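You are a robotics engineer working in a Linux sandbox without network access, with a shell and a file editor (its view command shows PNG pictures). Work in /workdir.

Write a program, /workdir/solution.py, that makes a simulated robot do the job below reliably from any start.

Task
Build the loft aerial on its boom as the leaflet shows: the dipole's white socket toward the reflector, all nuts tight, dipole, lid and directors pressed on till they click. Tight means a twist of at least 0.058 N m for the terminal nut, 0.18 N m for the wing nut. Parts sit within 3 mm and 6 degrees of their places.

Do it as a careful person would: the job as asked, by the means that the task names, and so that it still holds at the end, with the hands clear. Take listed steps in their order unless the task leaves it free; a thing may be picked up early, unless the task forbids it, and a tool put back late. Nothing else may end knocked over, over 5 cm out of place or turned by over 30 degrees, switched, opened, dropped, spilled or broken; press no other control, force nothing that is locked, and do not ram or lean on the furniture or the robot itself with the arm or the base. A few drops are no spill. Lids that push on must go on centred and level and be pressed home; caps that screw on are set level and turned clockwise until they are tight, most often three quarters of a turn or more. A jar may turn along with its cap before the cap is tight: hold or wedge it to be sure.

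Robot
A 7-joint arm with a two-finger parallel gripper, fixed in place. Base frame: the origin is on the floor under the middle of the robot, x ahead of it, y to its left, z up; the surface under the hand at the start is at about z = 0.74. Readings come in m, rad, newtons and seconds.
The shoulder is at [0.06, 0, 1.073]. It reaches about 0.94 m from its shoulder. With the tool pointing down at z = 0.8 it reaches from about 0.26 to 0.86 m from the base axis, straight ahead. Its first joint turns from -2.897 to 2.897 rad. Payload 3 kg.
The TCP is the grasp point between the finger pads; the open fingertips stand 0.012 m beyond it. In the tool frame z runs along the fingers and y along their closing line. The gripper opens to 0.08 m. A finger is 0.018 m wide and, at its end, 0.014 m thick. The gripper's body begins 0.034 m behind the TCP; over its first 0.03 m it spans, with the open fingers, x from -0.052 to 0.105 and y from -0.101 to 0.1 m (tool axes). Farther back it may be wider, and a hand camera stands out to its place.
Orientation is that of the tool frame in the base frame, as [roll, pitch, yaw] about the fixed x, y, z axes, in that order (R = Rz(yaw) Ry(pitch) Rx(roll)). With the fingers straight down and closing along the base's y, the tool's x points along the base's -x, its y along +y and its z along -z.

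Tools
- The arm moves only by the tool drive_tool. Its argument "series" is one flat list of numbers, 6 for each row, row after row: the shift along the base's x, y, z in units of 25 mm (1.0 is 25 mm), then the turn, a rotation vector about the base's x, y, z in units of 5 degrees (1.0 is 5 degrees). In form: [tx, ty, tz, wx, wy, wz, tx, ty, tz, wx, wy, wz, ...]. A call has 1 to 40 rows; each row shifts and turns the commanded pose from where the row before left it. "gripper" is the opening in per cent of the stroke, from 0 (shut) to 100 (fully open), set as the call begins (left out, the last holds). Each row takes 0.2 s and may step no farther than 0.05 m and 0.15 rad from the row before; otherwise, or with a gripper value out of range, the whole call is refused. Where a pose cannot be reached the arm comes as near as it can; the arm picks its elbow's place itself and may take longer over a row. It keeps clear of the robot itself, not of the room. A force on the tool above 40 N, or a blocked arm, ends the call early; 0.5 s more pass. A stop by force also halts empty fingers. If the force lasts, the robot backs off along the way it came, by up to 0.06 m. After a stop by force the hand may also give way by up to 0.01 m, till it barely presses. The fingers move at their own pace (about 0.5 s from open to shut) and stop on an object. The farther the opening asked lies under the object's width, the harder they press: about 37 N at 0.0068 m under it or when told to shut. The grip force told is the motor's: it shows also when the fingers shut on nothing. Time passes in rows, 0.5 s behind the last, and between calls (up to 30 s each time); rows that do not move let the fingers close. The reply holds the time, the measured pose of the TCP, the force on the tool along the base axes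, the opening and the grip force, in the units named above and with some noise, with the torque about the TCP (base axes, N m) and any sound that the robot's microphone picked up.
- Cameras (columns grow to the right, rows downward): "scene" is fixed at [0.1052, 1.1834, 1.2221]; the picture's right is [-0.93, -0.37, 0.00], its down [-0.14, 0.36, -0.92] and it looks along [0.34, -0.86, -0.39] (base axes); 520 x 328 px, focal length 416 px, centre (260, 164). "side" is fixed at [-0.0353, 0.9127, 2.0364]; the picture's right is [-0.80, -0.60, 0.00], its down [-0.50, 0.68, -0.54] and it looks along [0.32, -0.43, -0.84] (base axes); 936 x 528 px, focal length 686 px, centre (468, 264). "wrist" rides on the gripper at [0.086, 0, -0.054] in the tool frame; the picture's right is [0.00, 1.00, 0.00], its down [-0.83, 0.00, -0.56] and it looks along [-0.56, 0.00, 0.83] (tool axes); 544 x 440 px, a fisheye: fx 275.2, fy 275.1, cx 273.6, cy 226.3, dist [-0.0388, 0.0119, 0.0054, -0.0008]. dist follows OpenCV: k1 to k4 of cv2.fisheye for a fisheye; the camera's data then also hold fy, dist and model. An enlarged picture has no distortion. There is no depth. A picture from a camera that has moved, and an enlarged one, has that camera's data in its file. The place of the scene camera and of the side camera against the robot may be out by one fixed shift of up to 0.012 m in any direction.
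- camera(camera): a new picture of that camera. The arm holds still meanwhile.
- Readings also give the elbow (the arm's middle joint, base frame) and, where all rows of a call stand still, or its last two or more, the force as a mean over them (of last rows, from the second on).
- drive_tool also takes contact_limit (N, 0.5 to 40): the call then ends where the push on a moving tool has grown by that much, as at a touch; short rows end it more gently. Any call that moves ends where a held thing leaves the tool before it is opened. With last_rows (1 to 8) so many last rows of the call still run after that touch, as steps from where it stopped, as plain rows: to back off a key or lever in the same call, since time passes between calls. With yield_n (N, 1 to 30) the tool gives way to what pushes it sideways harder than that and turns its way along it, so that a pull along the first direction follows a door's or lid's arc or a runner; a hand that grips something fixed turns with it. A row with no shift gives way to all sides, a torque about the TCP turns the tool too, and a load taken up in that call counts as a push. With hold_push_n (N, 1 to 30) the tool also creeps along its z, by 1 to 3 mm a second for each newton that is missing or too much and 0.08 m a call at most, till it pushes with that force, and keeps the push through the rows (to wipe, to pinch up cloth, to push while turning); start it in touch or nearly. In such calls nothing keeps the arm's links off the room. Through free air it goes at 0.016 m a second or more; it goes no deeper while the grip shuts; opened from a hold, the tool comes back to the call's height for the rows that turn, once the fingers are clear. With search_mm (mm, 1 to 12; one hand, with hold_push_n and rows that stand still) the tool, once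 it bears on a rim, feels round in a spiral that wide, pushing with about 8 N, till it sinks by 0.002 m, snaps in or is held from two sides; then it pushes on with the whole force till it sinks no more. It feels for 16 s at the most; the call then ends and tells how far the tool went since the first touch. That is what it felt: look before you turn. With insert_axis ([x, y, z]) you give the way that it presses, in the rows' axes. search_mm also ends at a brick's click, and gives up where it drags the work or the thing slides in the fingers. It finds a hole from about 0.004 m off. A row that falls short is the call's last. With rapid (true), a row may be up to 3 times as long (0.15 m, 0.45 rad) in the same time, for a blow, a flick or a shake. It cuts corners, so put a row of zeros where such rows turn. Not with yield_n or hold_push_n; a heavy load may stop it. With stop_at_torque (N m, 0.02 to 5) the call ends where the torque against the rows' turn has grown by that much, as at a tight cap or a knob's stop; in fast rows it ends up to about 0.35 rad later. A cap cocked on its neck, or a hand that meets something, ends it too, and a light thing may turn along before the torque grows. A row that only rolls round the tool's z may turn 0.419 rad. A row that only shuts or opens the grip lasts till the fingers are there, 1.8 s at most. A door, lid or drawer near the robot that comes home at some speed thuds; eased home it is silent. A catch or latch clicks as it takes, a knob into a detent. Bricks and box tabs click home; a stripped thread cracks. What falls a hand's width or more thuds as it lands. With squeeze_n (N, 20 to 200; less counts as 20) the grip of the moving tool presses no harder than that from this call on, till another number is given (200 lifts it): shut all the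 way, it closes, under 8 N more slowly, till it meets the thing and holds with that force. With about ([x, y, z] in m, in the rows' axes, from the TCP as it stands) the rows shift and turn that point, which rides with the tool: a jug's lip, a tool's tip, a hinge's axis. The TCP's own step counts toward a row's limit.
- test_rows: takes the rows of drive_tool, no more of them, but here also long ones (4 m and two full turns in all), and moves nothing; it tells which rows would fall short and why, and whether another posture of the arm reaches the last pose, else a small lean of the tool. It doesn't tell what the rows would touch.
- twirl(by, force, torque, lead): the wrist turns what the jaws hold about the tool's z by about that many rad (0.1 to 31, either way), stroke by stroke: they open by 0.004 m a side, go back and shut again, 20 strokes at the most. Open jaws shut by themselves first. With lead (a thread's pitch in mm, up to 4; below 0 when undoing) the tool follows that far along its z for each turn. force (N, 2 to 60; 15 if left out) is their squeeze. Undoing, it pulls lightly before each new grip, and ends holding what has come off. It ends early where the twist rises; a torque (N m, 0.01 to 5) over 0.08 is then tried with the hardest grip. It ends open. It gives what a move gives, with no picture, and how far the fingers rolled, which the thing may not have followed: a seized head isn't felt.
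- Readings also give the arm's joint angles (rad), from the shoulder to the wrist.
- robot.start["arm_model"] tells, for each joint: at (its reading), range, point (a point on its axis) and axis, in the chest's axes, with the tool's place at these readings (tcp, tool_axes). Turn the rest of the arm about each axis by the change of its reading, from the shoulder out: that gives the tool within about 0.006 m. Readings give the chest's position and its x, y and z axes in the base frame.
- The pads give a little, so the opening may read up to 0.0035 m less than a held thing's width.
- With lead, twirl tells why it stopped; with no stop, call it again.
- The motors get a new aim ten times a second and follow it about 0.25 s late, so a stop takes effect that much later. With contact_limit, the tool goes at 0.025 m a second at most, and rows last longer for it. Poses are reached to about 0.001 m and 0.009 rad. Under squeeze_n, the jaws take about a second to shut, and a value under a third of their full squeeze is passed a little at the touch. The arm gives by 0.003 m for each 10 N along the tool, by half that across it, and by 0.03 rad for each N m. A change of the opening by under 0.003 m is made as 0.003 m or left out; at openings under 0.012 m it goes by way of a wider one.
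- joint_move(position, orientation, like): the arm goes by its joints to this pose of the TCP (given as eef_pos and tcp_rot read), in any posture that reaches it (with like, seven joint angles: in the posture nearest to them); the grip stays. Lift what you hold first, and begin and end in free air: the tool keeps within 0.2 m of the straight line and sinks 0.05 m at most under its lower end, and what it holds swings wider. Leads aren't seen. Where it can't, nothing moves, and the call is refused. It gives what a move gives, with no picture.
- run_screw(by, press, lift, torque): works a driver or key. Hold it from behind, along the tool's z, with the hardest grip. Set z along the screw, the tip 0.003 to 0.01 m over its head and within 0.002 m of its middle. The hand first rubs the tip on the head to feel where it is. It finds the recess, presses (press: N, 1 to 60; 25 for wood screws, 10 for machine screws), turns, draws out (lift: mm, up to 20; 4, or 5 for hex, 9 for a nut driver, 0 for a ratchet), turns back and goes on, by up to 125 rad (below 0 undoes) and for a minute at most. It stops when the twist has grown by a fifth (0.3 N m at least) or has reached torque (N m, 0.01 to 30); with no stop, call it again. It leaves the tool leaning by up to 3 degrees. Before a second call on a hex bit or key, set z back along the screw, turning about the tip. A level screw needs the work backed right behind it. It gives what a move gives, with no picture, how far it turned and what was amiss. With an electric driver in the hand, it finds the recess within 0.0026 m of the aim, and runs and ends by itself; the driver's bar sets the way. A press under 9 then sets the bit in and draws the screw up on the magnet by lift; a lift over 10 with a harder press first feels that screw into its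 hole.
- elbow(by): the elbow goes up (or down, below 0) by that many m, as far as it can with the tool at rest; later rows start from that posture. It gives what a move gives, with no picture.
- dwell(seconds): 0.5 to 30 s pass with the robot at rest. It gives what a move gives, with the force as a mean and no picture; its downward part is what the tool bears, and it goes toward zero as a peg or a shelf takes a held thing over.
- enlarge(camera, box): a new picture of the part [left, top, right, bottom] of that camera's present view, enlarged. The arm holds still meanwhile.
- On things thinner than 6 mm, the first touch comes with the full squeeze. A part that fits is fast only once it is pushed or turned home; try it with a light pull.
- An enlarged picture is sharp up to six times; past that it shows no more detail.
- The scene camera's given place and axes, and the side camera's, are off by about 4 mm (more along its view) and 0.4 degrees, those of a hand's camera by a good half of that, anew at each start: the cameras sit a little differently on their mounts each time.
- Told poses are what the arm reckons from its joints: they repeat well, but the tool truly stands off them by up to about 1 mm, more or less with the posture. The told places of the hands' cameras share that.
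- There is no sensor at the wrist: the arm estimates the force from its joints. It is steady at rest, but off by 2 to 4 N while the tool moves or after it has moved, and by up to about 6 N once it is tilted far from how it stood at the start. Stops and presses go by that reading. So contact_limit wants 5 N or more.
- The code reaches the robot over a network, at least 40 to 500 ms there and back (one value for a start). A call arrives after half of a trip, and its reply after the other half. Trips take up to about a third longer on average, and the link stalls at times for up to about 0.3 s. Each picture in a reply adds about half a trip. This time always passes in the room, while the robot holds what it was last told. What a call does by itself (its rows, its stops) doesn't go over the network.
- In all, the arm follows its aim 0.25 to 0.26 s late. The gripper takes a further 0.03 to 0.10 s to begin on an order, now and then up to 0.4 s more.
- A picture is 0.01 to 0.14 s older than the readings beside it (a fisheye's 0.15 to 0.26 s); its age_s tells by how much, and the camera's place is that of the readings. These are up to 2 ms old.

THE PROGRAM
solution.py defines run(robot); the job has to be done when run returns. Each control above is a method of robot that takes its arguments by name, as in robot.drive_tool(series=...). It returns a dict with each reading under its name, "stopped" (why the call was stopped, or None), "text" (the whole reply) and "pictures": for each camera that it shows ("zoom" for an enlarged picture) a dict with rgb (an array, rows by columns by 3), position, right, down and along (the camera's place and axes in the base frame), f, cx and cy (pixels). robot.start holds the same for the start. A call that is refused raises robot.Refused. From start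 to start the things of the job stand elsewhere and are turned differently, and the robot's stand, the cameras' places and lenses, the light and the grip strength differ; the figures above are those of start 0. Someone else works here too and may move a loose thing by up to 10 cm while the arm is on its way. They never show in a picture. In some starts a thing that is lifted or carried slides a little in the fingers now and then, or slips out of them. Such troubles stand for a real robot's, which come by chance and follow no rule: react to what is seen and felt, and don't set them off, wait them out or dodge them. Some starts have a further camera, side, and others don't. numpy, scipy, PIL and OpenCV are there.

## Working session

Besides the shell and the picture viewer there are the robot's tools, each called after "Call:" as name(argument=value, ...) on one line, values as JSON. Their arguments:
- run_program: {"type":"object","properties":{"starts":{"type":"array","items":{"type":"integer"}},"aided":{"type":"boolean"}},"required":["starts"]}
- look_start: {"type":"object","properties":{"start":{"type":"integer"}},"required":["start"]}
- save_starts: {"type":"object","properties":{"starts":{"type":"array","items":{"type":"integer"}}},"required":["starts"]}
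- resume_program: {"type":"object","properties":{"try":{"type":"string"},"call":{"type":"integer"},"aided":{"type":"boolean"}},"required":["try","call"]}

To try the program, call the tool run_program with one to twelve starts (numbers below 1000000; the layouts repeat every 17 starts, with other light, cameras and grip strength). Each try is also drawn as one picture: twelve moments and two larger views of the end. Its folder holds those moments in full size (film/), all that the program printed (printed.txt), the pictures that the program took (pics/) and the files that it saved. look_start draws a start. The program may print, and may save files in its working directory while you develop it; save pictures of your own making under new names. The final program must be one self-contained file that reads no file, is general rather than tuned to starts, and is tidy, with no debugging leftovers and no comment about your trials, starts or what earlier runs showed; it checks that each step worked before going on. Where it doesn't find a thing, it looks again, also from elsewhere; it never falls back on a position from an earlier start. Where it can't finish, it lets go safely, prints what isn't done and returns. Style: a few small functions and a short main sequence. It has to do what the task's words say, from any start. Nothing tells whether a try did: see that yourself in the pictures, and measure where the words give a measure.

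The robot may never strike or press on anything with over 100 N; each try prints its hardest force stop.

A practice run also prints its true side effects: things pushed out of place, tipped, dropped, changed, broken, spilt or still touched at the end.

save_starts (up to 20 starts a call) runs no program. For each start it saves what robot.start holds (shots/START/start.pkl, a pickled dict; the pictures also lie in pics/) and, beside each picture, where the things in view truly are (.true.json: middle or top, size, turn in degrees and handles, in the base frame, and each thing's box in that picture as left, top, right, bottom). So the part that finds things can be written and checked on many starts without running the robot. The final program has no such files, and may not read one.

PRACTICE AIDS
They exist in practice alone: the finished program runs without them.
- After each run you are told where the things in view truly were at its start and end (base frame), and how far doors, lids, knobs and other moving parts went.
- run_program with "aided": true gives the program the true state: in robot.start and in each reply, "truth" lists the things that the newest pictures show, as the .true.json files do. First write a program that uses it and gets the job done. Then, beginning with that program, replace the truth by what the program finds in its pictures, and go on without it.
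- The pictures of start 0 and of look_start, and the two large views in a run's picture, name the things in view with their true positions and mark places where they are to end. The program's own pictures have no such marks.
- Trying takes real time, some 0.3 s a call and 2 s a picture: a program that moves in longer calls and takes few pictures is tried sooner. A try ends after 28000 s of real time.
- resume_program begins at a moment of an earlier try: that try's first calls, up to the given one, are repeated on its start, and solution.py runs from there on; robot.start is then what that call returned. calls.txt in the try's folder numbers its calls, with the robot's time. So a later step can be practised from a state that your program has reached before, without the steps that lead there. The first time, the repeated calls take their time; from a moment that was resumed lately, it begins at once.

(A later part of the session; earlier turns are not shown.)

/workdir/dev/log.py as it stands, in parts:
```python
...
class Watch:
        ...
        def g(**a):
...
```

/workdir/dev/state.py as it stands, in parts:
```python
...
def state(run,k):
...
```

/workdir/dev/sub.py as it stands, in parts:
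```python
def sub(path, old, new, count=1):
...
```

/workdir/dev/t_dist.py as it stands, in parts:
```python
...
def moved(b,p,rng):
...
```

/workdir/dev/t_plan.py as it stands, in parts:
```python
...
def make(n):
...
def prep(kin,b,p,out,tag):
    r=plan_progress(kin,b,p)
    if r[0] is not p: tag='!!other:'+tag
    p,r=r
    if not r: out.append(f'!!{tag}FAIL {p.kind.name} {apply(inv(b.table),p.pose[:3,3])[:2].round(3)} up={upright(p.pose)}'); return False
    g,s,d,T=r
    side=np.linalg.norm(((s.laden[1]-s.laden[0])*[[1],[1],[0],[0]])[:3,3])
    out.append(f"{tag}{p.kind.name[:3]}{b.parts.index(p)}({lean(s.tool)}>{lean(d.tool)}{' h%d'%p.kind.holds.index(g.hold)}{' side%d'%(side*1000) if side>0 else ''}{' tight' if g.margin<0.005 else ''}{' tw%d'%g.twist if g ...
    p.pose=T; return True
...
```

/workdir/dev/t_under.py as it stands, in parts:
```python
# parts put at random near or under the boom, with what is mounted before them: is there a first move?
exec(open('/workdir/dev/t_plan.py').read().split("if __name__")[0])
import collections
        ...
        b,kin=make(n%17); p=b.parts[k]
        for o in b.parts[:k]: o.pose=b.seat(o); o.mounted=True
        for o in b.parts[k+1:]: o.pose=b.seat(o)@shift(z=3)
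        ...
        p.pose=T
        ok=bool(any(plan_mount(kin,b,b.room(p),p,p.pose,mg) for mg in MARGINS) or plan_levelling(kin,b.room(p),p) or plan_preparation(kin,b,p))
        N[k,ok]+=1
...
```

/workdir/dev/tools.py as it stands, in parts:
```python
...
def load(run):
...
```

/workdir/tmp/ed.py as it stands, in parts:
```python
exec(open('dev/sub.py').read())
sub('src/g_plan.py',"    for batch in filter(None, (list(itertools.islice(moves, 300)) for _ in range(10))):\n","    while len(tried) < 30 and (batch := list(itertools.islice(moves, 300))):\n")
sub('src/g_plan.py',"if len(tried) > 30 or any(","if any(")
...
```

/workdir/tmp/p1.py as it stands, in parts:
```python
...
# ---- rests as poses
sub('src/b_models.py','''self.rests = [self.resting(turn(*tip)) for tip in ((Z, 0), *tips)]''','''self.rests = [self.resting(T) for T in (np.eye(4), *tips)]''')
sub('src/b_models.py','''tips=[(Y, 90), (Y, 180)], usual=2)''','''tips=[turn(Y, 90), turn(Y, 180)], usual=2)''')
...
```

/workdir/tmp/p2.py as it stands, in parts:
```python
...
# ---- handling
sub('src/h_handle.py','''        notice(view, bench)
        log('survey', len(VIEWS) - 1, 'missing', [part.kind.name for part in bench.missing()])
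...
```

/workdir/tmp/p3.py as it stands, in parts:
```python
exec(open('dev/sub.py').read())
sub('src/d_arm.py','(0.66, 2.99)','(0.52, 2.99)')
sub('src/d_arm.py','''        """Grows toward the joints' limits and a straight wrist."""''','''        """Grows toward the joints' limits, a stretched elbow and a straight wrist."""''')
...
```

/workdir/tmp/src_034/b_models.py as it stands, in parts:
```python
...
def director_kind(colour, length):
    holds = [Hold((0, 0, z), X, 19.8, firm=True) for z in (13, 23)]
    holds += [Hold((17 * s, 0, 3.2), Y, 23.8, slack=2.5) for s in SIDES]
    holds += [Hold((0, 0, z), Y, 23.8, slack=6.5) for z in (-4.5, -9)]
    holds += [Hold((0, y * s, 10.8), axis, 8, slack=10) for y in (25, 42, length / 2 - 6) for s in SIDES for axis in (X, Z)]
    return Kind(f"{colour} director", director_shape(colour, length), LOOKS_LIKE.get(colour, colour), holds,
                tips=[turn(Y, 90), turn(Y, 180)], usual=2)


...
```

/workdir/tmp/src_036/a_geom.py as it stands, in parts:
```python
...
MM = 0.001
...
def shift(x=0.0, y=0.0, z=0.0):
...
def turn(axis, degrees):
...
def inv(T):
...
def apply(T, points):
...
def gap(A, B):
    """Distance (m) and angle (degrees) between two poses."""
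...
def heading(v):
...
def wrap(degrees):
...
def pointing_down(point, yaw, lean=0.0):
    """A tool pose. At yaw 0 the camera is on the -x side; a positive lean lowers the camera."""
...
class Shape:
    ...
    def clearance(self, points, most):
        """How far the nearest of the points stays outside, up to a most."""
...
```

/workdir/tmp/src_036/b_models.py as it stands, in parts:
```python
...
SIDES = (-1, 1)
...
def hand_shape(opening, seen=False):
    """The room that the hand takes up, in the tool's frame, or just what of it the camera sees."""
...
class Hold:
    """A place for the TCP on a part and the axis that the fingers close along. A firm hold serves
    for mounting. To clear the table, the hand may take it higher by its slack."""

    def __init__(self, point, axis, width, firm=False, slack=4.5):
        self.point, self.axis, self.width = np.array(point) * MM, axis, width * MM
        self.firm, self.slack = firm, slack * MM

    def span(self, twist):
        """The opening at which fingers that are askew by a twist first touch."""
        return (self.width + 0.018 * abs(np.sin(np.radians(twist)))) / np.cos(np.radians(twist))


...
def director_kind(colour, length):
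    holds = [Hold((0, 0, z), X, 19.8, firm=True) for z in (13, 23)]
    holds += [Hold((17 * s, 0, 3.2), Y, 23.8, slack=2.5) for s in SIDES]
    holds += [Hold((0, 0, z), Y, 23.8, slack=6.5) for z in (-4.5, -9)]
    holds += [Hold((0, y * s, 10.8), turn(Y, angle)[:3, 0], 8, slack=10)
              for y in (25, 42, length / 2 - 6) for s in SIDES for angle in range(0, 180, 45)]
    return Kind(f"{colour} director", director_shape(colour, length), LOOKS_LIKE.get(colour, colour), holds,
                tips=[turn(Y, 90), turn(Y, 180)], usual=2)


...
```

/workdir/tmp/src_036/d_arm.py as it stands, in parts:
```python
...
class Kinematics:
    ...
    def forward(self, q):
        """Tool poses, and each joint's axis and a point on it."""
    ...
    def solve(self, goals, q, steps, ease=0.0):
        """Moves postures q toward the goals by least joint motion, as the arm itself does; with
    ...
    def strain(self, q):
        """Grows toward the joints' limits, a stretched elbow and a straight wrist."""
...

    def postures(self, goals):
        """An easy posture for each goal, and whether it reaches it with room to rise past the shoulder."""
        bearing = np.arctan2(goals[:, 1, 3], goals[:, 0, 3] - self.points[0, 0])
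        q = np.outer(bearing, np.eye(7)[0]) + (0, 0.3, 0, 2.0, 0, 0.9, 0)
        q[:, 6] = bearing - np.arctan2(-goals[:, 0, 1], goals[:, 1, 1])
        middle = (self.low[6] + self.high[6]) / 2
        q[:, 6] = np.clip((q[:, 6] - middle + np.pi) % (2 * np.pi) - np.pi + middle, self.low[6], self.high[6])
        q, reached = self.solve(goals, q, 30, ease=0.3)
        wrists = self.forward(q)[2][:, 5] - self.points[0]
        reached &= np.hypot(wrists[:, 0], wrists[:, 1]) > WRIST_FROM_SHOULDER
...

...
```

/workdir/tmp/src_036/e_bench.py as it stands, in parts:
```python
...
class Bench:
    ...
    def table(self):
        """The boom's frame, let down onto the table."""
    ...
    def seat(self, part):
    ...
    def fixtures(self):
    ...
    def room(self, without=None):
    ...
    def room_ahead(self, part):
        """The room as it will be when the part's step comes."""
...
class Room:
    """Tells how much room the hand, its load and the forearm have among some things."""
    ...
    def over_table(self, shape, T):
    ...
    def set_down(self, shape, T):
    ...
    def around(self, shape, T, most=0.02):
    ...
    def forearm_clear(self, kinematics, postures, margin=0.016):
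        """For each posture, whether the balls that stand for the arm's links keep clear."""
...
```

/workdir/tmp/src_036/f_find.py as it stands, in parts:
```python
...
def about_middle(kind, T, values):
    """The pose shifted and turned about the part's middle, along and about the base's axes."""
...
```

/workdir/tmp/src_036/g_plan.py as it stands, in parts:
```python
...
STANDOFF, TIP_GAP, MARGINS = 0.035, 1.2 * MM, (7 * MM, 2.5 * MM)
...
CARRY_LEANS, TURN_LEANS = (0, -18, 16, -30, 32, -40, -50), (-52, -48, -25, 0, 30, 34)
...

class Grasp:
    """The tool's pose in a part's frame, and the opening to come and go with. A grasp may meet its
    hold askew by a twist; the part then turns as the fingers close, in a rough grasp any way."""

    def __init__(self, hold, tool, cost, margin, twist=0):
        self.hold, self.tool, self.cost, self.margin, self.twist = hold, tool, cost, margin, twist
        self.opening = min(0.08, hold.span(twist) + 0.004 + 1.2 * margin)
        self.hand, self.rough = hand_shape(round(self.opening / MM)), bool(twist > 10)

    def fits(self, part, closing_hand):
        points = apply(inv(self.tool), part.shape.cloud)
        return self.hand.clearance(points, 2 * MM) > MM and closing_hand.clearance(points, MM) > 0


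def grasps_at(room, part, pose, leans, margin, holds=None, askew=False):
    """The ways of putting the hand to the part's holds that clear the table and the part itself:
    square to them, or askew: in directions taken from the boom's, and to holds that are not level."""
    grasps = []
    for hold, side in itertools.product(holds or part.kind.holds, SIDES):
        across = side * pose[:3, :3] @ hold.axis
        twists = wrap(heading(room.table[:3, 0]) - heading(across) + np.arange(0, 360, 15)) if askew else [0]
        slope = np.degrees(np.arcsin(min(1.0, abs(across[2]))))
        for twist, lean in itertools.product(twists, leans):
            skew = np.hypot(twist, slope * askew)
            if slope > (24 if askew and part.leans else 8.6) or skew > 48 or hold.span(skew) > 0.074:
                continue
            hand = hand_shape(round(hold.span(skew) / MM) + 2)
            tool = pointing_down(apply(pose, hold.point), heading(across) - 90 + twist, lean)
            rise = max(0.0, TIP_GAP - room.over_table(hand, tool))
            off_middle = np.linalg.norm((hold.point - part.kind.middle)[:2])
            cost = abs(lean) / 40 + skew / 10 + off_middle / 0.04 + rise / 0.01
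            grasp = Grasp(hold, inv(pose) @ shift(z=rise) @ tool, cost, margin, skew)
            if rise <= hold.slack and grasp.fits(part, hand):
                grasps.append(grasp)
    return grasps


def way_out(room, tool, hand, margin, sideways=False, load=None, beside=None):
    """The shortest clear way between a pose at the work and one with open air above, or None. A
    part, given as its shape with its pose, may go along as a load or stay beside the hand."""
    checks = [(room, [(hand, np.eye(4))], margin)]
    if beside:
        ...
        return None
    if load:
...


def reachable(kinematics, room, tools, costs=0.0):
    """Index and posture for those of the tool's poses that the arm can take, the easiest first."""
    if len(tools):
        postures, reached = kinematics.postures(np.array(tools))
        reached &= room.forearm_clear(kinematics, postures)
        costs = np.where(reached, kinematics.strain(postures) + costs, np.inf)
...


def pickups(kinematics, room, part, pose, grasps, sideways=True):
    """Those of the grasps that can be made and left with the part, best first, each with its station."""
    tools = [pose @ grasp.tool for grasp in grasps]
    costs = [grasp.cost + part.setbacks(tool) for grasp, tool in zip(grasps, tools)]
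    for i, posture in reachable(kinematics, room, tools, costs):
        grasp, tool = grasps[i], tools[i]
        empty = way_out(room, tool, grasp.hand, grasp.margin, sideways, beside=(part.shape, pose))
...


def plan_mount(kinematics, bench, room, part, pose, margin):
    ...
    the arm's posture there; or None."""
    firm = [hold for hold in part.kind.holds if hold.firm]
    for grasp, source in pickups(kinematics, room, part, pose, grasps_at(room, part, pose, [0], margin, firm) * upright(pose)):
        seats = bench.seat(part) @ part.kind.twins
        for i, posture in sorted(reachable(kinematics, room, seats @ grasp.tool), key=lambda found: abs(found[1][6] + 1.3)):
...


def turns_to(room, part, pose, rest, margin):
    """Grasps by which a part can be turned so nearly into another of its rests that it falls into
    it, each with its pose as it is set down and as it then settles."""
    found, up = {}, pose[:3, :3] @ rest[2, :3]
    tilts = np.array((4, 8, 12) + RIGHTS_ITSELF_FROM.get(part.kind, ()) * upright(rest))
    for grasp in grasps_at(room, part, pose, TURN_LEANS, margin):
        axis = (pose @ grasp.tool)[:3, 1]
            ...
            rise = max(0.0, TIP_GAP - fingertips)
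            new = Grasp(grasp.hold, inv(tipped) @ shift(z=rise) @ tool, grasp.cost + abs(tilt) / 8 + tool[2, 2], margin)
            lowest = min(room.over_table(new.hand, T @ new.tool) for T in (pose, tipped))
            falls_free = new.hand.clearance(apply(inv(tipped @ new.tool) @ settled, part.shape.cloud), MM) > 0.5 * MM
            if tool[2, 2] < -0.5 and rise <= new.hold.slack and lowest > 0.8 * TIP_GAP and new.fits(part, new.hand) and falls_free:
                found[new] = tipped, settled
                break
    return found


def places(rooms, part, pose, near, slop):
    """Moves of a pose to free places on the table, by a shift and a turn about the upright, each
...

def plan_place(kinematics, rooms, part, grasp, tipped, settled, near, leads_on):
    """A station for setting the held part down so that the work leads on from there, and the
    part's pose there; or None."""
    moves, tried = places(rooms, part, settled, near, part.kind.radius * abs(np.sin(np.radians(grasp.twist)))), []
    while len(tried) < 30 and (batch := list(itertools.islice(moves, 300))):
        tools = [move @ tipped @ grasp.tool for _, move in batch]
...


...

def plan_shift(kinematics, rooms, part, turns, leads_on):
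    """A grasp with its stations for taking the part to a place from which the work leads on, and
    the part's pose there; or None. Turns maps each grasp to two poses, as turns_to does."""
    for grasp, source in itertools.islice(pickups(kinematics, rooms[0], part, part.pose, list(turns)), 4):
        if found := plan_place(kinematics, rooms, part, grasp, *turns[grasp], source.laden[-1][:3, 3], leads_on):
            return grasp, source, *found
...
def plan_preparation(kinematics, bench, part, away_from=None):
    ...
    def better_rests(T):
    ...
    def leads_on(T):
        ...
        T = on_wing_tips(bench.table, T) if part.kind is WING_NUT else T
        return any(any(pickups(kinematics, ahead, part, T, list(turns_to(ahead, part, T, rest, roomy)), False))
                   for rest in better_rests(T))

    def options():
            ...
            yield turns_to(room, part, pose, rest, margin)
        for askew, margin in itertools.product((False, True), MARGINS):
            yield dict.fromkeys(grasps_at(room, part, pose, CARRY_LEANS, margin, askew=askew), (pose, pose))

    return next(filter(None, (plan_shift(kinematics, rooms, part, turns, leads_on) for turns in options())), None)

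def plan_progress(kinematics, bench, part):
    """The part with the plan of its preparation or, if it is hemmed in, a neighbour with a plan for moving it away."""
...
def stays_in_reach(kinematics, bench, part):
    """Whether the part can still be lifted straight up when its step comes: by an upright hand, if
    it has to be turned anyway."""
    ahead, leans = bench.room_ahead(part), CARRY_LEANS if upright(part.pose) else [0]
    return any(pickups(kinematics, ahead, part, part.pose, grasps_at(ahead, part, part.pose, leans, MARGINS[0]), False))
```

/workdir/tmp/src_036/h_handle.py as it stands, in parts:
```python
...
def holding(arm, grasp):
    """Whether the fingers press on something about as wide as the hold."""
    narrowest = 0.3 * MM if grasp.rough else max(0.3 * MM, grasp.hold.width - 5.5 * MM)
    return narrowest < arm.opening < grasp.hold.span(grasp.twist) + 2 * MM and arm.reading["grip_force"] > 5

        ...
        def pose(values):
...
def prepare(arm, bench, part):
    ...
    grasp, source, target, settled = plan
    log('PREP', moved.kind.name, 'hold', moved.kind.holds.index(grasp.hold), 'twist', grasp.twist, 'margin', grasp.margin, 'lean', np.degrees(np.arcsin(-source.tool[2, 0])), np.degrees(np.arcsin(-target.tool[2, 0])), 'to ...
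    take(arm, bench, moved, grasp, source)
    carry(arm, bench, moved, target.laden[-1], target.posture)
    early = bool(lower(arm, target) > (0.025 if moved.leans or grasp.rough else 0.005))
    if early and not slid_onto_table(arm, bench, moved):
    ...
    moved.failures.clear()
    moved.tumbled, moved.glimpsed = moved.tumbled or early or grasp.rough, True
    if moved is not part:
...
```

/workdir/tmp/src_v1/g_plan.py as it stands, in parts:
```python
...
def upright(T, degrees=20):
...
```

```bash
cd /workdir && cat > tmp/e.py <<'E'
exec(open('dev/sub.py').read())
sub('src/b_models.py','''    """A place for the TCP on a part and the axis that the fingers close along. A firm hold serves
    for mounting. To clear the table, the hand may take it higher by its slack."""

    def __init__(self, point, axis, width, firm=False, slack=4.5):
        self.point, self.axis, self.width = np.array(point) * MM, axis, width * MM
        self.firm, self.slack = firm, slack * MM

    def span(self, twist):
        """The opening at which fingers that are askew by a twist first touch."""
        return (self.width + 0.018 * abs(np.sin(np.radians(twist)))) / np.cos(np.radians(twist))
''','''    """A place for the TCP on a part and the axis that the fingers close along. A firm hold serves
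    for mounting. To clear the table, the hand may take it higher by its slack. In a rough hold the
    part may turn as the fingers close, by about its twist."""

    def __init__(self, point, axis, width, firm=False, slack=4.5, twist=0.0):
        self.point, self.axis, self.width = np.array(point) * MM, axis, width * MM
        self.firm, self.slack, self.twist, self.rough = firm, slack * MM, twist, bool(twist)
''')
sub('src/b_models.py','''    holds += [Hold((0, y * s, 10.8), turn(Y, angle)[:3, 0], 8, slack=10)
              for y in (25, 42, length / 2 - 6) for s in SIDES for angle in range(0, 180, 45)]
''','''    holds += [Hold((0, y * s, 10.8), axis, 8, slack=10) for y in (25, 42, length / 2 - 6) for s in SIDES for axis in (X, Z)]
''')
s=open('src/g_plan.py').read()
a=s.index('class Grasp:'); b=s.index('def way_out(')
s=s[:a]+'''class Grasp:
    """The tool's pose in a part's frame, and the opening to come and go with. A grasp for turning
    the part has a landing: the part's pose as it is set down, and as it then settles."""

    def __init__(self, hold, tool, cost, margin, landing=None):
        self.hold, self.tool, self.cost, self.margin, self.landing = hold, tool, cost, margin, landing
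        self.opening = min(0.08, hold.width + 0.004 + 1.2 * margin)
        self.hand = hand_shape(round(self.opening / MM))

    def fits(self, part, closing_hand):
        points = apply(inv(self.tool), part.shape.cloud)
        return self.hand.clearance(points, 2 * MM) > MM and closing_hand.clearance(points, MM) > 0


def rough_holds(room, part):
    """Holds made up for a part as it lies: level ones across its top, at places along its length
    and in directions taken from the boom's."""
    cloud, count = apply(part.pose, np.vstack([part.shape.cloud, part.shape.corners])), int(part.shape.high[1] / 0.02)
    for y in 0.0185 * np.arange(-count, count + 1):
        spans = []
        for angle in heading(room.table[:3, 0]) + np.arange(0, 180, 15):
            frame = shift(*apply(part.pose, part.kind.middle + y * Y)) @ turn(Z, angle)
            slab = apply(inv(frame), cloud)
            slab = slab[np.abs(slab[:, 1]) < 0.0095]
            slab = slab[slab[:, 2] > slab[:, 2].max(initial=-1) - 0.02] / MM
            if len(slab) and np.ptp(slab[:, 0]) < 72:
                spans.append((np.ptp(slab[:, 0]), inv(part.pose) @ frame @ shift(*(slab.min(0) + slab.max(0)) / 2 * MM)))
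        for width, T in spans:
            twist = 5 + np.degrees(np.arctan2(width - min(span[0] for span in spans), 18))
            yield Hold(T[:3, 3] / MM, T[:3, 0], width, slack=10, twist=twist)


def grasps_at(room, part, pose, holds, leans, margin):
    """The ways of putting the hand to those of the holds that are level, clear of the table and of
    the part itself. Where the hand leans most, it may also stop short of a rough hold."""
    grasps = []
    for hold, side, lean in itertools.product(holds, SIDES, leans):
        across, hand = side * pose[:3, :3] @ hold.axis, hand_shape(round(hold.width / MM) + 2)
        for short in (0, 4 * MM, 7 * MM)[:3 if hold.rough and lean < -35 else 1] * bool(abs(across[2]) < 0.15):
            tool = pointing_down(apply(pose, hold.point) + short * np.cross(across, Z), heading(across) - 90, lean)
            rise = max(0.0, TIP_GAP - room.over_table(hand, tool))
            off_middle = np.linalg.norm((hold.point - part.kind.middle)[:2])
            cost = abs(lean) / 40 + hold.twist / 10 + off_middle / 0.04 + rise / 0.01 + short / 0.002
            grasp = Grasp(hold, inv(pose) @ shift(z=rise) @ tool, cost, margin)
            if rise <= hold.slack and grasp.fits(part, hand):
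                grasps.append(grasp)
    return grasps


'''+s[b:]
open('src/g_plan.py','w').write(s)
sub('src/g_plan.py','''    firm = [hold for hold in part.kind.holds if hold.firm]
    for grasp, source in pickups(kinematics, room, part, pose, grasps_at(room, part, pose, [0], margin, firm) * upright(pose)):
''','''    firm = [hold for hold in part.kind.holds if hold.firm and upright(pose)]
    for grasp, source in pickups(kinematics, room, part, pose, grasps_at(room, part, pose, firm, [0], margin)):
''')
sub('src/g_plan.py','''    """Grasps by which a part can be turned so nearly into another of its rests that it falls into
    it, each with its pose as it is set down and as it then settles."""
    found, up = {}, pose[:3, :3] @ rest[2, :3]''','''    """Grasps by which a part can be turned so nearly into another of its rests that it falls into it."""
    found, up = [], pose[:3, :3] @ rest[2, :3]''')
sub('src/g_plan.py','for grasp in grasps_at(room, part, pose, TURN_LEANS, margin):','for grasp in grasps_at(room, part, pose, part.kind.holds, TURN_LEANS, margin):')
sub('src/g_plan.py','''            new = Grasp(grasp.hold, inv(tipped) @ shift(z=rise) @ tool, grasp.cost + abs(tilt) / 8 + tool[2, 2], margin)
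''','''            cost = grasp.cost + abs(tilt) / 8 + tool[2, 2]
            new = Grasp(grasp.hold, inv(tipped) @ shift(z=rise) @ tool, cost, margin, (tipped, settled))
''')
sub('src/g_plan.py','''                found[new] = tipped, settled
                break
    return found
''','''                found.append(new)
                break
    return found


def laid_down(room, part, grasp):
    """The pose in which a part is put down: as it lay or, if it leaned on something, as low as the hand can lay it."""
    axis, poses = (part.pose @ grasp.tool)[:3, 1], []
    for angle in np.radians(range(-60, 61, 5)) if part.leans else [0]:
        T = room.set_down(part.shape, about_middle(part.kind, part.pose, np.r_[0, 0, 0, axis * angle]))
        if angle == 0 or (T @ grasp.tool)[2, 2] < -0.7:
            poses.append(shift(z=max(0.0, 0.8 * TIP_GAP - room.over_table(grasp.hand, T @ grasp.tool))) @ T)
    return min(poses, key=lambda T: apply(T, part.kind.middle)[2])
''')
sub('src/g_plan.py','''def plan_place(kinematics, rooms, part, grasp, tipped, settled, near, leads_on):''','''def plan_place(kinematics, rooms, part, grasp, near, leads_on):''')
sub('src/g_plan.py','''    moves, tried = places(rooms, part, settled, near, part.kind.radius * abs(np.sin(np.radians(grasp.twist)))), []
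''','''    tipped, settled = grasp.landing or [laid_down(rooms[0], part, grasp)] * 2
    moves, tried = places(rooms, part, settled, near, part.kind.radius * np.sin(np.radians(grasp.hold.twist))), []
''')
sub('src/g_plan.py','''def plan_shift(kinematics, rooms, part, turns, leads_on):
    """A grasp with its stations for taking the part to a place from which the work leads on, and
    the part's pose there; or None. Turns maps each grasp to two poses, as turns_to does."""
    for grasp, source in itertools.islice(pickups(kinematics, rooms[0], part, part.pose, list(turns)), 4):
        if found := plan_place(kinematics, rooms, part, grasp, *turns[grasp], source.laden[-1][:3, 3], leads_on):''','''def plan_shift(kinematics, rooms, part, grasps, leads_on):
    """One of the grasps with its stations for taking the part to a place from which the work leads
    on, and the part's pose there; or None."""
    for grasp, source in itertools.islice(pickups(kinematics, rooms[0], part, part.pose, grasps), 4):
        if found := plan_place(kinematics, rooms, part, grasp, source.laden[-1][:3, 3], leads_on):''')
sub('src/g_plan.py','''        return any(any(pickups(kinematics, ahead, part, T, list(turns_to(ahead, part, T, rest, roomy)), False))
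                   for rest in better_rests(T))''','''        return any(any(pickups(kinematics, ahead, part, T, turns_to(ahead, part, T, rest, roomy), False))
                   for rest in better_rests(T))''')
sub('src/g_plan.py','''        for askew, margin in itertools.product((False, True), MARGINS):
            yield dict.fromkeys(grasps_at(room, part, pose, CARRY_LEANS, margin, askew=askew), (pose, pose))

    return next(filter(None, (plan_shift(kinematics, rooms, part, turns, leads_on) for turns in options())), None)''','''        for holds, margin in itertools.product((part.kind.holds, list(rough_holds(room, part))), MARGINS):
            yield grasps_at(room, part, pose, holds, CARRY_LEANS, margin)

    return next(filter(None, (plan_shift(kinematics, rooms, part, grasps, leads_on) for grasps in options())), None)''')
sub('src/g_plan.py','''    """Whether the part can still be lifted straight up when its step comes: by an upright hand, if
    it has to be turned anyway."""
    ahead, leans = bench.room_ahead(part), CARRY_LEANS if upright(part.pose) else [0]
    return any(pickups(kinematics, ahead, part, part.pose, grasps_at(ahead, part, part.pose, leans, MARGINS[0]), False))''','''    """Whether the part lies on the table and can still be lifted straight up when its step comes:
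    by an upright hand, if it has to be turned anyway."""
    ahead, leans = bench.room_ahead(part), CARRY_LEANS if upright(part.pose) else [0]
    grasps = [] if part.leans else grasps_at(ahead, part, part.pose, part.kind.holds, leans, MARGINS[0])
    return any(pickups(kinematics, ahead, part, part.pose, grasps, False))''')
sub('src/h_handle.py','''    narrowest = 0.3 * MM if grasp.rough else max(0.3 * MM, grasp.hold.width - 5.5 * MM)
    return narrowest < arm.opening < grasp.hold.span(grasp.twist) + 2 * MM and arm.reading["grip_force"] > 5''','''    narrowest = 0.3 * MM if grasp.hold.rough else max(0.3 * MM, grasp.hold.width - 5.5 * MM)
    return narrowest < arm.opening < grasp.hold.width + 2 * MM and arm.reading["grip_force"] > 5''')
sub('src/h_handle.py',"'hold', moved.kind.holds.index(grasp.hold), 'twist', grasp.twist,","'hold', 'rough' if grasp.hold.rough else moved.kind.holds.index(grasp.hold), 'twist', grasp.hold.twist,")
sub('src/h_handle.py',"0.025 if moved.leans or grasp.rough else","0.025 if moved.leans or grasp.hold.rough else")
sub('src/h_handle.py',"early or grasp.rough, True","early or grasp.hold.rough, True")
s=open('dev/t_plan.py').read()
s=s.replace("{' h%d'%p.kind.holds.index(g.hold)}","{' rough' if g.hold.rough else ' h%d'%p.kind.holds.index(g.hold)}").replace("{' tw%d'%g.twist if g.twist else ''}","{' tw%d'%g.hold.twist if g.hold.rough else ''}")
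open('dev/t_plan.py','w').write(s)
s=open('dev/t_under.py').read()
s=s.replace("for o in b.parts[:k]: o.pose=b.seat(o); o.mounted=True","for o in b.parts[:k]: o.pose=b.seat(o)@shift(z=3*(len(sys.argv)>4)); o.mounted=True").replace("        ok=bool(any","        if len(sys.argv)>4: b.room_ahead=lambda p,b=b,k=k: Room(b.table,b.fixtures()+[(o.shape,b.seat(o)) for o in b.parts[:k]])\n        ok=bool(any")
open('dev/t_under.py','w').write(s)
E
python3 tmp/e.py && python3 - <<'E'
exec(open('/workdir/dev/tools.py').read())
T=pointing_down((0,0,0),0,-50); print(T[:3,2],T[:3,1], np.cross(T[:3,1],Z))
E
(OMP_NUM_THREADS=1 timeout 560 python3 dev/t_under.py "range(51)" "[1,4]" tmp/u0.pkl bare > tmp/p0.txt 2>&1 &  OMP_NUM_THREADS=1 timeout 560 python3 dev/t_under.py "range(17)" "[2,3,6,7,10,13]" tmp/u1.pkl bare > tmp/p1.txt 2>&1; wait); cat tmp/p0.txt tmp/p1.txt
```

```text
[-0.766   0.     -0.6428] [0. 1. 0.] [1. 0. 0.]
2 1 wing nut [0.079 0.025] z [ 0.47 -0.72 -0.52] y [ 0.28 -0.43  0.86] r 0.65
4 4 terminal nut [ 0.264 -0.01 ] z [-0.95 -0.32  0.  ] y [0. 0. 1.] r 0.57
6 1 wing nut [ 0.106 -0.01 ] z [0.71 0.7  0.  ] y [ 0.22 -0.23  0.95] r 0.58
9 1 wing nut [0.33  0.033] z [-0.66 -0.55 -0.52] y [-0.4  -0.33  0.86] r 0.56
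12 4 terminal nut [ 0.11  -0.022] z [0. 0. 1.] y [ 0.88 -0.48  0.  ] r 0.5
13 1 wing nut [0.413 0.025] z [ 0.85  0.06 -0.52] y [0.51 0.04 0.86] r 0.74
13 4 terminal nut [-0.054  0.036] z [-0.66  0.76  0.  ] y [ 0. -0.  1.] r 0.85
17 1 wing nut [-0.003  0.005] z [0.74 0.68 0.  ] y [-0.21  0.23  0.95] r 0.63
30 4 terminal nut [0.139 0.007] z [1. 0. 0.] y [-0. -0.  1.] r 0.76
41 1 wing nut [ 0.409 -0.012] z [-0.06  0.85 -0.52] y [-0.04  0.51  0.86] r 0.61
43 4 terminal nut [ 0.252 -0.022] z [-1.   -0.01  0.  ] y [0. 0. 1.] r 0.5
[((1, False), 6), ((1, True), 45), ((4, False), 5), ((4, True), 46)] 37
5 7 red director [ 0.135 -0.001] z [-0.44 -0.9   0.  ] y [ 0.9  -0.44  0.  ] r 0.6
7 6 lid [ 0.181 -0.016] z [0. 0. 1.] y [-0.98 -0.18  0.  ] r 0.52
10 10 yellow director [ 0.264 -0.013] z [-0.43 -0.9   0.  ] y [ 0.9  -0.43  0.  ] r 0.52
11 7 red director [0.121 0.001] z [-0.52 -0.85  0.  ] y [ 0.85 -0.52  0.  ] r 0.49
12 10 yellow director [ 0.145 -0.022] z [0. 0. 1.] y [0.96 0.27 0.  ] r 0.5
14 6 lid [ 0.204 -0.022] z [0. 0. 1.] y [ 0.81 -0.59  0.  ] r 0.56
[((2, True), 17), ((3, True), 17), ((6, False), 2), ((6, True), 15), ((7, False), 2), ((7, True), 15), ((10, False), 2), ((10, True), 15), ((13, True), 17)] 64
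```

```bash
cd /workdir && cat > dev/t_why.py <<'E'
exec(open('/workdir/dev/t_plan.py').read().split("if __name__")[0])
for n,k,T in sum([pickle.load(open(f,'rb')) for f in sys.argv[1:]],[]):
    b,kin=make(n%17); p=b.parts[k]
    for o in b.parts: o.pose=b.seat(o)@shift(z=3)
    p.pose=T; room=b.room(p)
    G=grasps_at(room,p,T,list(p.kind.holds)+list(rough_holds(room,p)),CARRY_LEANS,MARGINS[1])
    cl=np.array([room.around(g.hand,T@g.tool) for g in G]); ok=[g for g,c in zip(G,cl) if c>=MARGINS[1]]
    R=[ok[i] for i,_ in reachable(kin,room,[T@g.tool for g in ok])]
    E=[g for g in R if way_out(room,T@g.tool,g.hand,g.margin,True,beside=(p.shape,T))]
    Ld=[g for g in E if way_out(room,T@g.tool,g.hand,g.margin,True,load=(p.shape,T))]
    rs=kin.postures(np.array([T@g.tool for g in ok]))[1].sum() if ok else 0
    print(n,k,apply(inv(b.table),p.middle)[:2].round(3),'grasps',len(G),'best clear',(cl.max()*1000).round(1),'clear',len(ok),'ik',rs,'reach',len(R),'empty',len(E),'laden',len(Ld), sorted({(round(wrap(heading((inv(b.table)@T@g.tool)[:3,0]))),lean(T@g.tool)) for g in ok})[:8])
E
python3 dev/t_why.py tmp/u0.pkl tmp/u1.pkl
```

```text
2 1 [0.079 0.025] grasps 278 best clear 2.3 clear 0 ik 0 reach 0 empty 0 laden 0 []
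4 4 [ 0.264 -0.01 ] grasps 292 best clear 15.0 clear 6 ik 0 reach 0 empty 0 laden 0 [(90, -50), (90, -40)]
6 1 [ 0.106 -0.01 ] grasps 260 best clear 14.9 clear 6 ik 0 reach 0 empty 0 laden 0 [(90, -50), (90, -40)]
9 1 [0.33  0.033] grasps 278 best clear 6.8 clear 3 ik 3 reach 0 empty 0 laden 0 [(-90, -40), (-75, -40)]
12 4 [ 0.11  -0.022] grasps 362 best clear 20.0 clear 17 ik 0 reach 0 empty 0 laden 0 [(75, -50), (90, -50), (90, -40), (90, -30), (91, -50), (91, -40), (91, -30), (105, -50)]
13 1 [0.413 0.025] grasps 278 best clear 7.6 clear 5 ik 0 reach 0 empty 0 laden 0 [(-120, -40), (-105, -50), (-105, -40)]
13 4 [-0.054  0.036] grasps 292 best clear 20.0 clear 66 ik 0 reach 0 empty 0 laden 0 [(-105, -50), (-105, -40), (-90, -50), (-90, -40), (-90, -30), (-90, -18), (-75, -50), (-75, -40)]
17 1 [-0.003  0.005] grasps 262 best clear 1.4 clear 0 ik 0 reach 0 empty 0 laden 0 []
30 4 [0.139 0.007] grasps 292 best clear 14.2 clear 8 ik 0 reach 0 empty 0 laden 0 [(-90, -50), (-90, -40)]
41 1 [ 0.409 -0.012] grasps 278 best clear 2.9 clear 1 ik 1 reach 1 empty 0 laden 0 [(120, -50)]
43 4 [ 0.252 -0.022] grasps 292 best clear 20.0 clear 16 ik 0 reach 0 empty 0 laden 0 [(75, -50), (75, -40), (90, -50), (90, -40), (90, -30), (91, -50), (91, -40), (91, -30)]
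5 7 [ 0.135 -0.001] grasps 749 best clear 20.0 clear 5 ik 0 reach 0 empty 0 laden 0 [(-90, -50), (90, -50), (90, -40)]
7 6 [ 0.181 -0.016] grasps 336 best clear 6.0 clear 7 ik 0 reach 0 empty 0 laden 0 [(100, -50), (105, -50)]
10 10 [ 0.264 -0.013] grasps 626 best clear 15.1 clear 1 ik 0 reach 0 empty 0 laden 0 [(90, -50)]
11 7 [0.121 0.001] grasps 680 best clear 20.0 clear 7 ik 1 reach 0 empty 0 laden 0 [(-90, -50), (90, -50), (90, -40)]
12 10 [ 0.145 -0.022] grasps 528 best clear 13.7 clear 5 ik 0 reach 0 empty 0 laden 0 [(75, -50), (75, -40), (105, -50), (105, -40), (105, -30)]
14 6 [ 0.204 -0.022] grasps 332 best clear 15.9 clear 4 ik 0 reach 0 empty 0 laden 0 [(105, -50), (105, -40)]
```

```bash
cd /workdir && cat > tmp/a.py <<'E'
exec(open('/workdir/dev/t_plan.py').read().split("if __name__")[0])
for n,k,T in sum([pickle.load(open(f,'rb')) for f in ('tmp/u0.pkl','tmp/u1.pkl')],[]):
    b,kin=make(n%17); p=b.parts[k]
    for o in b.parts: o.pose=b.seat(o)@shift(z=3)
    p.pose=T; room=b.room(p)
    G=grasps_at(room,p,T,list(p.kind.holds)+list(rough_holds(room,p)),CARRY_LEANS,MARGINS[1])
    ok=[g for g in G if room.around(g.hand,T@g.tool)>=MARGINS[1]]
    if not ok: continue
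    goals=np.array([T@g.tool for g in ok]); q,r=kin.postures(goals)
    i=0; Tf,ax,pts=kin.forward(q); w=pts[:,5]-kin.points[0]
    rng=np.random.default_rng(0); q0=rng.uniform(kin.low,kin.high,(300,7)); q0[:,:2]=q[i,:2]+rng.normal(0,0.7,(300,2))
    gi=rng.integers(len(ok),size=300)
    qq,rr=kin.solve(goals[gi],q0,60,ease=0.3); fc=room.forearm_clear(kin,qq)
    good=qq[rr&fc]; good=good[np.argsort(kin.strain(good))] if len(good) else good
    print(n,k,'r',np.linalg.norm(T[:2,3]).round(2),'q',q[i].round(2),'err',round(gap(Tf[i],goals[i])[0]*1000),'wrist',np.hypot(*w[i,:2]).round(3),'random ok',rr.sum(),(rr&fc).sum(),good[:1].round(2))
print(kin.low,kin.high)
E
python3 tmp/a.py
```

```text
4 4 r 0.57 q [ 1.59  0.81 -0.43  2.46  0.09 -0.55 -2.64] err 29 wrist 0.338 random ok 159 159 [[ 0.59  0.62  0.41  2.22 -2.5   0.46 -0.63]]
6 1 r 0.58 q [ 0.9   0.81 -0.48  2.49  0.11 -0.55 -2.58] err 31 wrist 0.326 random ok 162 162 [[-0.13  0.59  0.38  2.27 -2.49  0.48 -0.58]]
9 1 r 0.56 q [-0.02  0.77 -0.    1.77 -0.01  1.3  -0.01] err 0 wrist 0.565 random ok 184 0 []
12 4 r 0.5 q [ 1.36  0.61 -0.31  2.66 -0.   -0.55 -2.79] err 12 wrist 0.288 random ok 120 120 [[ 0.97  0.47  0.12  2.5  -2.46  0.76 -0.2 ]]
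13 1 r 0.74 q [-0.19  1.52  0.18  0.55  0.08  1.99  0.41] err 104 wrist 0.697 random ok 0 0 []
13 4 r 0.85 q [ 0.59  1.7  -0.07  0.55 -0.8   3.09 -1.08] err 374 wrist 0.654 random ok 0 0 []
30 4 r 0.76 q [0.59 1.7  1.23 0.55 1.83 3.07 2.05] err 454 wrist 0.701 random ok 0 0 []
41 1 r 0.61 q [-0.16  0.66  0.2   2.12  1.44  0.72  0.51] err 0 wrist 0.474 random ok 142 142 [[-0.03  0.65  0.06  2.11  1.5   0.79  0.5 ]]
43 4 r 0.5 q [ 0.46  0.63 -0.28  2.71 -0.05 -0.55 -2.83] err 32 wrist 0.263 random ok 111 111 [[ 1.77 -1.21 -2.04  2.57 -2.39  0.9  -1.6 ]]
5 7 r 0.6 q [1.11 1.6  0.21 0.55 0.13 2.09 0.44] err 115 wrist 0.682 random ok 118 118 [[ 1.18  0.62  0.07  2.15 -2.43  0.59 -0.35]]
7 6 r 0.52 q [ 0.27  0.77  0.08  2.68 -0.47 -0.55 -3.4 ] err 125 wrist 0.241 random ok 188 123 [[ 0.71  0.45 -0.16  2.52  2.52  0.76  0.21]]
10 10 r 0.52 q [ 2.06  1.03 -0.67  2.62  0.19 -0.55 -2.27] err 83 wrist 0.269 random ok 135 135 [[ 0.77  0.52  0.36  2.45 -2.64  0.76 -0.33]]
11 7 r 0.49 q [-0.06  0.79 -0.    1.79 -0.05  1.43 -0.04] err 0 wrist 0.556 random ok 167 121 [[-0.07  0.39 -0.32  2.63  2.56  0.63  0.28]]
12 10 r 0.5 q [ 1.    0.61 -0.17  2.7  -0.28 -0.55 -3.05] err 37 wrist 0.265 random ok 142 142 [[-0.39  0.91  0.95  2.48 -2.44  0.48 -1.58]]
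14 6 r 0.56 q [ 1.31  0.73 -0.25  2.55 -0.1  -0.55 -2.91] err 63 wrist 0.305 random ok 103 103 [[-0.72 -1.16  2.1   2.37  2.59  0.68  1.54]]
[-2.8623 -1.7279 -2.8623  0.52   -2.8623 -0.576  -3.6477] [2.8623 1.7279 2.8623 2.99   2.8623 3.1241 2.0769]
```

```bash
cd /workdir && cat > tmp/e.py <<'E'
exec(open('dev/sub.py').read())
sub('src/d_arm.py','''    def postures(self, goals):
        """An easy posture for each goal, and whether it reaches it with room to rise past the shoulder."""
        bearing = np.arctan2(goals[:, 1, 3], goals[:, 0, 3] - self.points[0, 0])
        q = np.outer(bearing, np.eye(7)[0]) + (0, 0.3, 0, 2.0, 0, 0.9, 0)
        q[:, 6] = bearing - np.arctan2(-goals[:, 0, 1], goals[:, 1, 1])
''','''    def postures(self, goals, wrist=0.0):
        """An easy posture for each goal, with the wrist rolled about so far, and whether it reaches
        it with room to rise past the shoulder."""
        bearing = np.arctan2(goals[:, 1, 3], goals[:, 0, 3] - self.points[0, 0])
        q = np.outer(bearing, np.eye(7)[0]) + (0, 0.3, 0, 2.0, wrist, 0.9, 0)
        q[:, 6] = bearing - wrist - np.arctan2(-goals[:, 0, 1], goals[:, 1, 1])
''')
sub('src/g_plan.py','''def reachable(kinematics, room, tools, costs=0.0):
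    """Index and posture for those of the tool's poses that the arm can take, the easiest first."""
    if len(tools):
        postures, reached = kinematics.postures(np.array(tools))
''','''def reachable(kinematics, room, tools, costs=0.0, wrists=(0.0,)):
    """Index and posture for those of the tool's poses that the arm can take, the easiest first."""
    for wrist in wrists if len(tools) else ():
        postures, reached = kinematics.postures(np.array(tools), wrist)
''')
sub('src/g_plan.py','''    """Those of the grasps that can be made and left with the part, best first, each with its station."""
''','''    """Those of the grasps that can be made and left with the part, best first, each with its station.
    For rough holds, the last resort, the wrist may be rolled over."""
''')
sub('src/g_plan.py','''    for i, posture in reachable(kinematics, room, tools, costs):
        grasp, tool = grasps[i], tools[i]''','''    wrists = (0.0, -2.3, 2.3) if any(grasp.hold.rough for grasp in grasps) else (0.0,)
    for i, posture in reachable(kinematics, room, tools, costs, wrists):
        grasp, tool = grasps[i], tools[i]''')
E
python3 tmp/e.py
(OMP_NUM_THREADS=1 timeout 560 python3 dev/t_under.py "range(51)" "[1,4]" tmp/u0.pkl bare > tmp/p0.txt 2>&1 &  OMP_NUM_THREADS=1 timeout 560 python3 dev/t_under.py "range(17)" "[2,3,6,7,10,13]" tmp/u1.pkl bare > tmp/p1.txt 2>&1; wait); cat tmp/p0.txt tmp/p1.txt
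cat > tmp/a.py <<'E'
exec(open('/workdir/dev/state.py').read())
for run,k,j in (('037_start248',1,1),('037_start252',1,4),('037_start252',1,5)):
    kin,b,S=state(run,k); t=time.time(); p,r=plan_progress(kin,b,b.parts[j]); print(run,p.kind.name,apply(inv(b.table),p.middle).round(3),r and (r[0].hold.twist,r[0].hold.width,r[0].cost,r[1].posture.round(2)),time.time()-t)
E
python3 tmp/a.py
```

```text
2 1 wing nut [0.079 0.025] z [ 0.47 -0.72 -0.52] y [ 0.28 -0.43  0.86] r 0.65
4 4 terminal nut [ 0.264 -0.01 ] z [-0.95 -0.32  0.  ] y [0. 0. 1.] r 0.57
6 1 wing nut [ 0.106 -0.01 ] z [0.71 0.7  0.  ] y [ 0.22 -0.23  0.95] r 0.58
9 1 wing nut [0.33  0.033] z [-0.66 -0.55 -0.52] y [-0.4  -0.33  0.86] r 0.56
12 4 terminal nut [ 0.11  -0.022] z [0. 0. 1.] y [ 0.88 -0.48  0.  ] r 0.5
13 1 wing nut [0.413 0.025] z [ 0.85  0.06 -0.52] y [0.51 0.04 0.86] r 0.74
13 4 terminal nut [-0.054  0.036] z [-0.66  0.76  0.  ] y [ 0. -0.  1.] r 0.85
17 1 wing nut [-0.003  0.005] z [0.74 0.68 0.  ] y [-0.21  0.23  0.95] r 0.63
30 4 terminal nut [0.139 0.007] z [1. 0. 0.] y [-0. -0.  1.] r 0.76
41 1 wing nut [ 0.409 -0.012] z [-0.06  0.85 -0.52] y [-0.04  0.51  0.86] r 0.61
43 4 terminal nut [ 0.252 -0.022] z [-1.   -0.01  0.  ] y [0. 0. 1.] r 0.5
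[((1, False), 6), ((1, True), 45), ((4, False), 5), ((4, True), 46)] 41
5 7 red director [ 0.135 -0.001] z [-0.44 -0.9   0.  ] y [ 0.9  -0.44  0.  ] r 0.6
7 6 lid [ 0.181 -0.016] z [0. 0. 1.] y [-0.98 -0.18  0.  ] r 0.52
10 10 yellow director [ 0.264 -0.013] z [-0.43 -0.9   0.  ] y [ 0.9  -0.43  0.  ] r 0.52
11 7 red director [0.121 0.001] z [-0.52 -0.85  0.  ] y [ 0.85 -0.52  0.  ] r 0.49
12 10 yellow director [ 0.145 -0.022] z [0. 0. 1.] y [0.96 0.27 0.  ] r 0.5
14 6 lid [ 0.204 -0.022] z [0. 0. 1.] y [ 0.81 -0.59  0.  ] r 0.56
[((2, True), 17), ((3, True), 17), ((6, False), 2), ((6, True), 15), ((7, False), 2), ((7, True), 15), ((10, False), 2), ((10, True), 15), ((13, True), 17)] 67
037_start248 dipole [ 0.137 -0.113  0.018] (0.0, 0.0696, np.float64(0.6275), array([1.35, 0.49, 0.04, 2.28, 0.13, 0.67, 0.21])) 1.1784234046936035
037_start252 terminal nut [0.285 0.001 0.007] (np.float64(5.0), np.float64(0.015512154512824332), np.float64(6.125337611412862), array([0.88, 1.01, 0.01, 1.35, 0.07, 1.65, 0.08])) 0.7162320613861084
037_start252 terminal nut [ 0.414 -0.151  0.007] (0.0, 0.014, np.float64(2.0889880938308654), array([ 0.37,  0.51,  0.23,  2.31, -0.13,  0.94, -3.01])) 0.2281970977783203
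```

```bash
cd /workdir && cat > tmp/a.py <<'E'
exec(open('/workdir/dev/t_plan.py').read().split("if __name__")[0])
for n,k,T in sum([pickle.load(open(f,'rb')) for f in ('tmp/u0.pkl','tmp/u1.pkl')],[]):
    b,kin=make(n%17); p=b.parts[k]
    for o in b.parts: o.pose=b.seat(o)@shift(z=3)
    p.pose=T; room=b.room(p)
    G=grasps_at(room,p,T,list(rough_holds(room,p)),CARRY_LEANS,MARGINS[1])
    ok=[g for g in G if room.around(g.hand,T@g.tool)>=MARGINS[1] and (inv(b.table)@T@g.tool)[1,0]>0]
    if not ok: continue
    goals=np.array([T@g.tool for g in ok])
    for w in (-2.3,2.3):
        q,r=kin.postures(goals,w); i=0; Tf,ax,pts=kin.forward(q); ww=pts[:,5]-kin.points[0]
        print(n,k,w,'q',q[i].round(2),'err',np.round(gap(Tf[i],goals[i]),3),'wrist',np.hypot(*ww[i,:2]).round(3),r.sum(),len(r),room.forearm_clear(kin,q).sum(), kin.solve(shift(z=0.1)@goals,q,10)[1].sum())
E
python3 tmp/a.py
```

```text
4 4 -2.3 q [ 0.64  0.61  0.36  2.22 -2.51  0.45 -0.59] err [0. 0.] wrist 0.45 6 6 6 6
4 4 2.3 q [ 2.17  1.01 -0.87  2.16  2.67  0.31  1.47] err [0. 0.] wrist 0.453 3 6 6 6
6 1 -2.3 q [-0.06  0.58  0.32  2.26 -2.51  0.46 -0.53] err [0. 0.] wrist 0.439 6 6 6 6
6 1 2.3 q [ 1.49  1.04 -0.9   2.2   2.66  0.31  1.57] err [0. 0.] wrist 0.44 3 6 6 6
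12 4 -2.3 q [ 0.38  0.55  0.49  2.37 -2.43  0.35 -0.79] err [0. 0.] wrist 0.407 11 14 14 11
12 4 2.3 q [ 2.02  0.75 -0.76  2.34  2.53  0.26  1.36] err [0. 0.] wrist 0.411 5 14 14 5
13 4 -2.3 q [ 0.97  1.7  -0.66  0.55 -1.65  3.04 -3.62] err [  0.374 129.669] wrist 0.672 0 6 4 0
13 4 2.3 q [ 0.4   1.7  -0.34  0.55  0.84  1.77  2.05] err [ 0.275 75.693] wrist 0.659 0 6 4 0
41 1 -2.3 q [-0.52  1.14  0.41  1.61 -2.29 -0.55 -2.38] err [0.032 8.266] wrist 0.56 0 1 0 0
41 1 2.3 q [-0.05  0.65  0.09  2.11  1.49  0.78  0.51] err [0. 0.] wrist 0.475 1 1 1 1
43 4 -2.3 q [-0.67  0.58  0.64  2.45 -2.5   0.39 -0.87] err [0. 0.] wrist 0.384 8 13 13 8
43 4 2.3 q [ 1.26  0.76 -0.83  2.43  2.54  0.36  1.33] err [0. 0.] wrist 0.382 5 13 13 5
5 7 -2.3 q [ 1.19  0.62  0.06  2.15 -2.44  0.58 -0.34] err [0. 0.] wrist 0.466 4 4 4 4
5 7 2.3 q [ 2.45  1.31 -0.97  2.01  2.81  0.21  1.73] err [0. 0.] wrist 0.481 2 4 4 4
7 6 -2.3 q [-0.58  0.84  0.88  2.42 -2.83  0.43 -0.77] err [ 0.008 36.218] wrist 0.384 0 6 6 0
7 6 2.3 q [ 0.59  0.45 -0.05  2.5   2.53  0.72  0.16] err [0. 0.] wrist 0.366 6 6 6 6
10 10 -2.3 q [ 1.04  0.5   0.12  2.43 -2.65  0.7  -0.2 ] err [0. 0.] wrist 0.385 1 1 1 1
10 10 2.3 q [ 2.47  1.12 -0.97  2.33  2.83  0.4   1.3 ] err [ 0.    16.284] wrist 0.398 0 1 1 0
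11 7 -2.3 q [-0.52  0.4   0.18  2.68 -2.83  0.79 -0.06] err [ 0.052 35.256] wrist 0.306 2 6 6 2
11 7 2.3 q [-0.21  0.41 -0.08  2.64  2.81  0.79  0.08] err [0. 0.] wrist 0.318 6 6 6 6
12 10 -2.3 q [ 0.98  0.42  0.09  2.48 -2.34  0.53 -0.31] err [0. 0.] wrist 0.376 2 2 2 2
12 10 2.3 q [ 2.42  1.03 -0.92  2.35  2.75  0.19  1.75] err [0. 0.] wrist 0.395 1 2 2 1
14 6 -2.3 q [ 0.    0.85  0.87  2.33 -2.65  0.53 -1.1 ] err [0. 0.] wrist 0.413 2 4 4 2
14 6 2.3 q [ 2.08  0.8  -0.82  2.31  2.7   0.47  1.04] err [0. 0.] wrist 0.42 2 4 4 2
```

```bash
cd /workdir && grep -n "wrists" src/g_plan.py; cat > tmp/a.py <<'E'
exec(open('/workdir/dev/t_plan.py').read().split("if __name__")[0])
for n,k,T in sum([pickle.load(open(f,'rb')) for f in ('tmp/u0.pkl','tmp/u1.pkl')],[]):
    b,kin=make(n%17); p=b.parts[k]
    for o in b.parts: o.pose=b.seat(o)@shift(z=3)
    p.pose=T; room=b.room(p)
    G=grasps_at(room,p,T,list(rough_holds(room,p)),CARRY_LEANS,MARGINS[1])
    P=list(pickups(kin,room,p,T,G))
    ok=[g for g in G if room.around(g.hand,T@g.tool)>=MARGINS[1]]
    E=[g for g in ok if way_out(room,T@g.tool,g.hand,g.margin,True,beside=(p.shape,T))]
    Ld=[g for g in E if way_out(room,T@g.tool,g.hand,g.margin,True,load=(p.shape,T))]
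    print(n,k,len(ok),len(E),len(Ld),len(P),[bool(plan_place(kin,[room],p,g,T[:3,3],lambda T:True)) for g,s in P[:3]])
E
python3 tmp/a.py
```

```text
96:def reachable(kinematics, room, tools, costs=0.0, wrists=(0.0,)):
98:    for wrist in wrists if len(tools) else ():
110:    wrists = (0.0, -2.3, 2.3) if any(grasp.hold.rough for grasp in grasps) else (0.0,)
111:    for i, posture in reachable(kinematics, room, tools, costs, wrists):
2 1 0 0 0 0 []
4 4 6 6 6 0 []
6 1 6 6 6 0 []
9 1 3 3 3 0 []
12 4 14 14 14 0 []
13 1 5 5 5 0 []
13 4 62 62 62 0 []
17 1 0 0 0 0 []
30 4 6 6 6 0 []
41 1 1 0 0 0 []
43 4 13 13 13 0 []
5 7 5 4 3 0 []
7 6 6 6 6 0 []
10 10 1 1 1 0 []
11 7 7 5 4 0 []
12 10 2 2 2 0 []
14 6 4 4 4 0 []
```

```bash
cd /workdir && sed -n 94,120p src/g_plan.py; cat dev/sub.py
```

```text
def reachable(kinematics, room, tools, costs=0.0, wrists=(0.0,)):
    """Index and posture for those of the tool's poses that the arm can take, the easiest first."""
    for wrist in wrists if len(tools) else ():
        postures, reached = kinematics.postures(np.array(tools), wrist)
        reached &= room.forearm_clear(kinematics, postures)
        costs = np.where(reached, kinematics.strain(postures) + costs, np.inf)
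        yield from ((i, postures[i]) for i in np.argsort(costs) if costs[i] < np.inf)


def pickups(kinematics, room, part, pose, grasps, sideways=True):
    """Those of the grasps that can be made and left with the part, best first, each with its station.
    For rough holds, the last resort, the wrist may be rolled over."""
    tools = [pose @ grasp.tool for grasp in grasps]
    costs = [grasp.cost + part.setbacks(tool) for grasp, tool in zip(grasps, tools)]
    wrists = (0.0, -2.3, 2.3) if any(grasp.hold.rough for grasp in grasps) else (0.0,)
    for i, posture in reachable(kinematics, room, tools, costs, wrists):
        grasp, tool = grasps[i], tools[i]
        empty = way_out(room, tool, grasp.hand, grasp.margin, sideways, beside=(part.shape, pose))
        if laden := empty and way_out(room, tool, grasp.hand, grasp.margin, sideways, load=(part.shape, pose)):
            yield grasp, Station(tool, posture, laden, empty)


def plan_mount(kinematics, bench, room, part, pose, margin):
    """A firm grasp for an upright part with its station at the table, and its pose on the seat with
    the arm's posture there; or None."""
def sub(path, old, new, count=1):
    path='/workdir/'+path
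    s=open(path).read(); assert old in s, (path, old); open(path,'w').write(s.replace(old,new,count))
```

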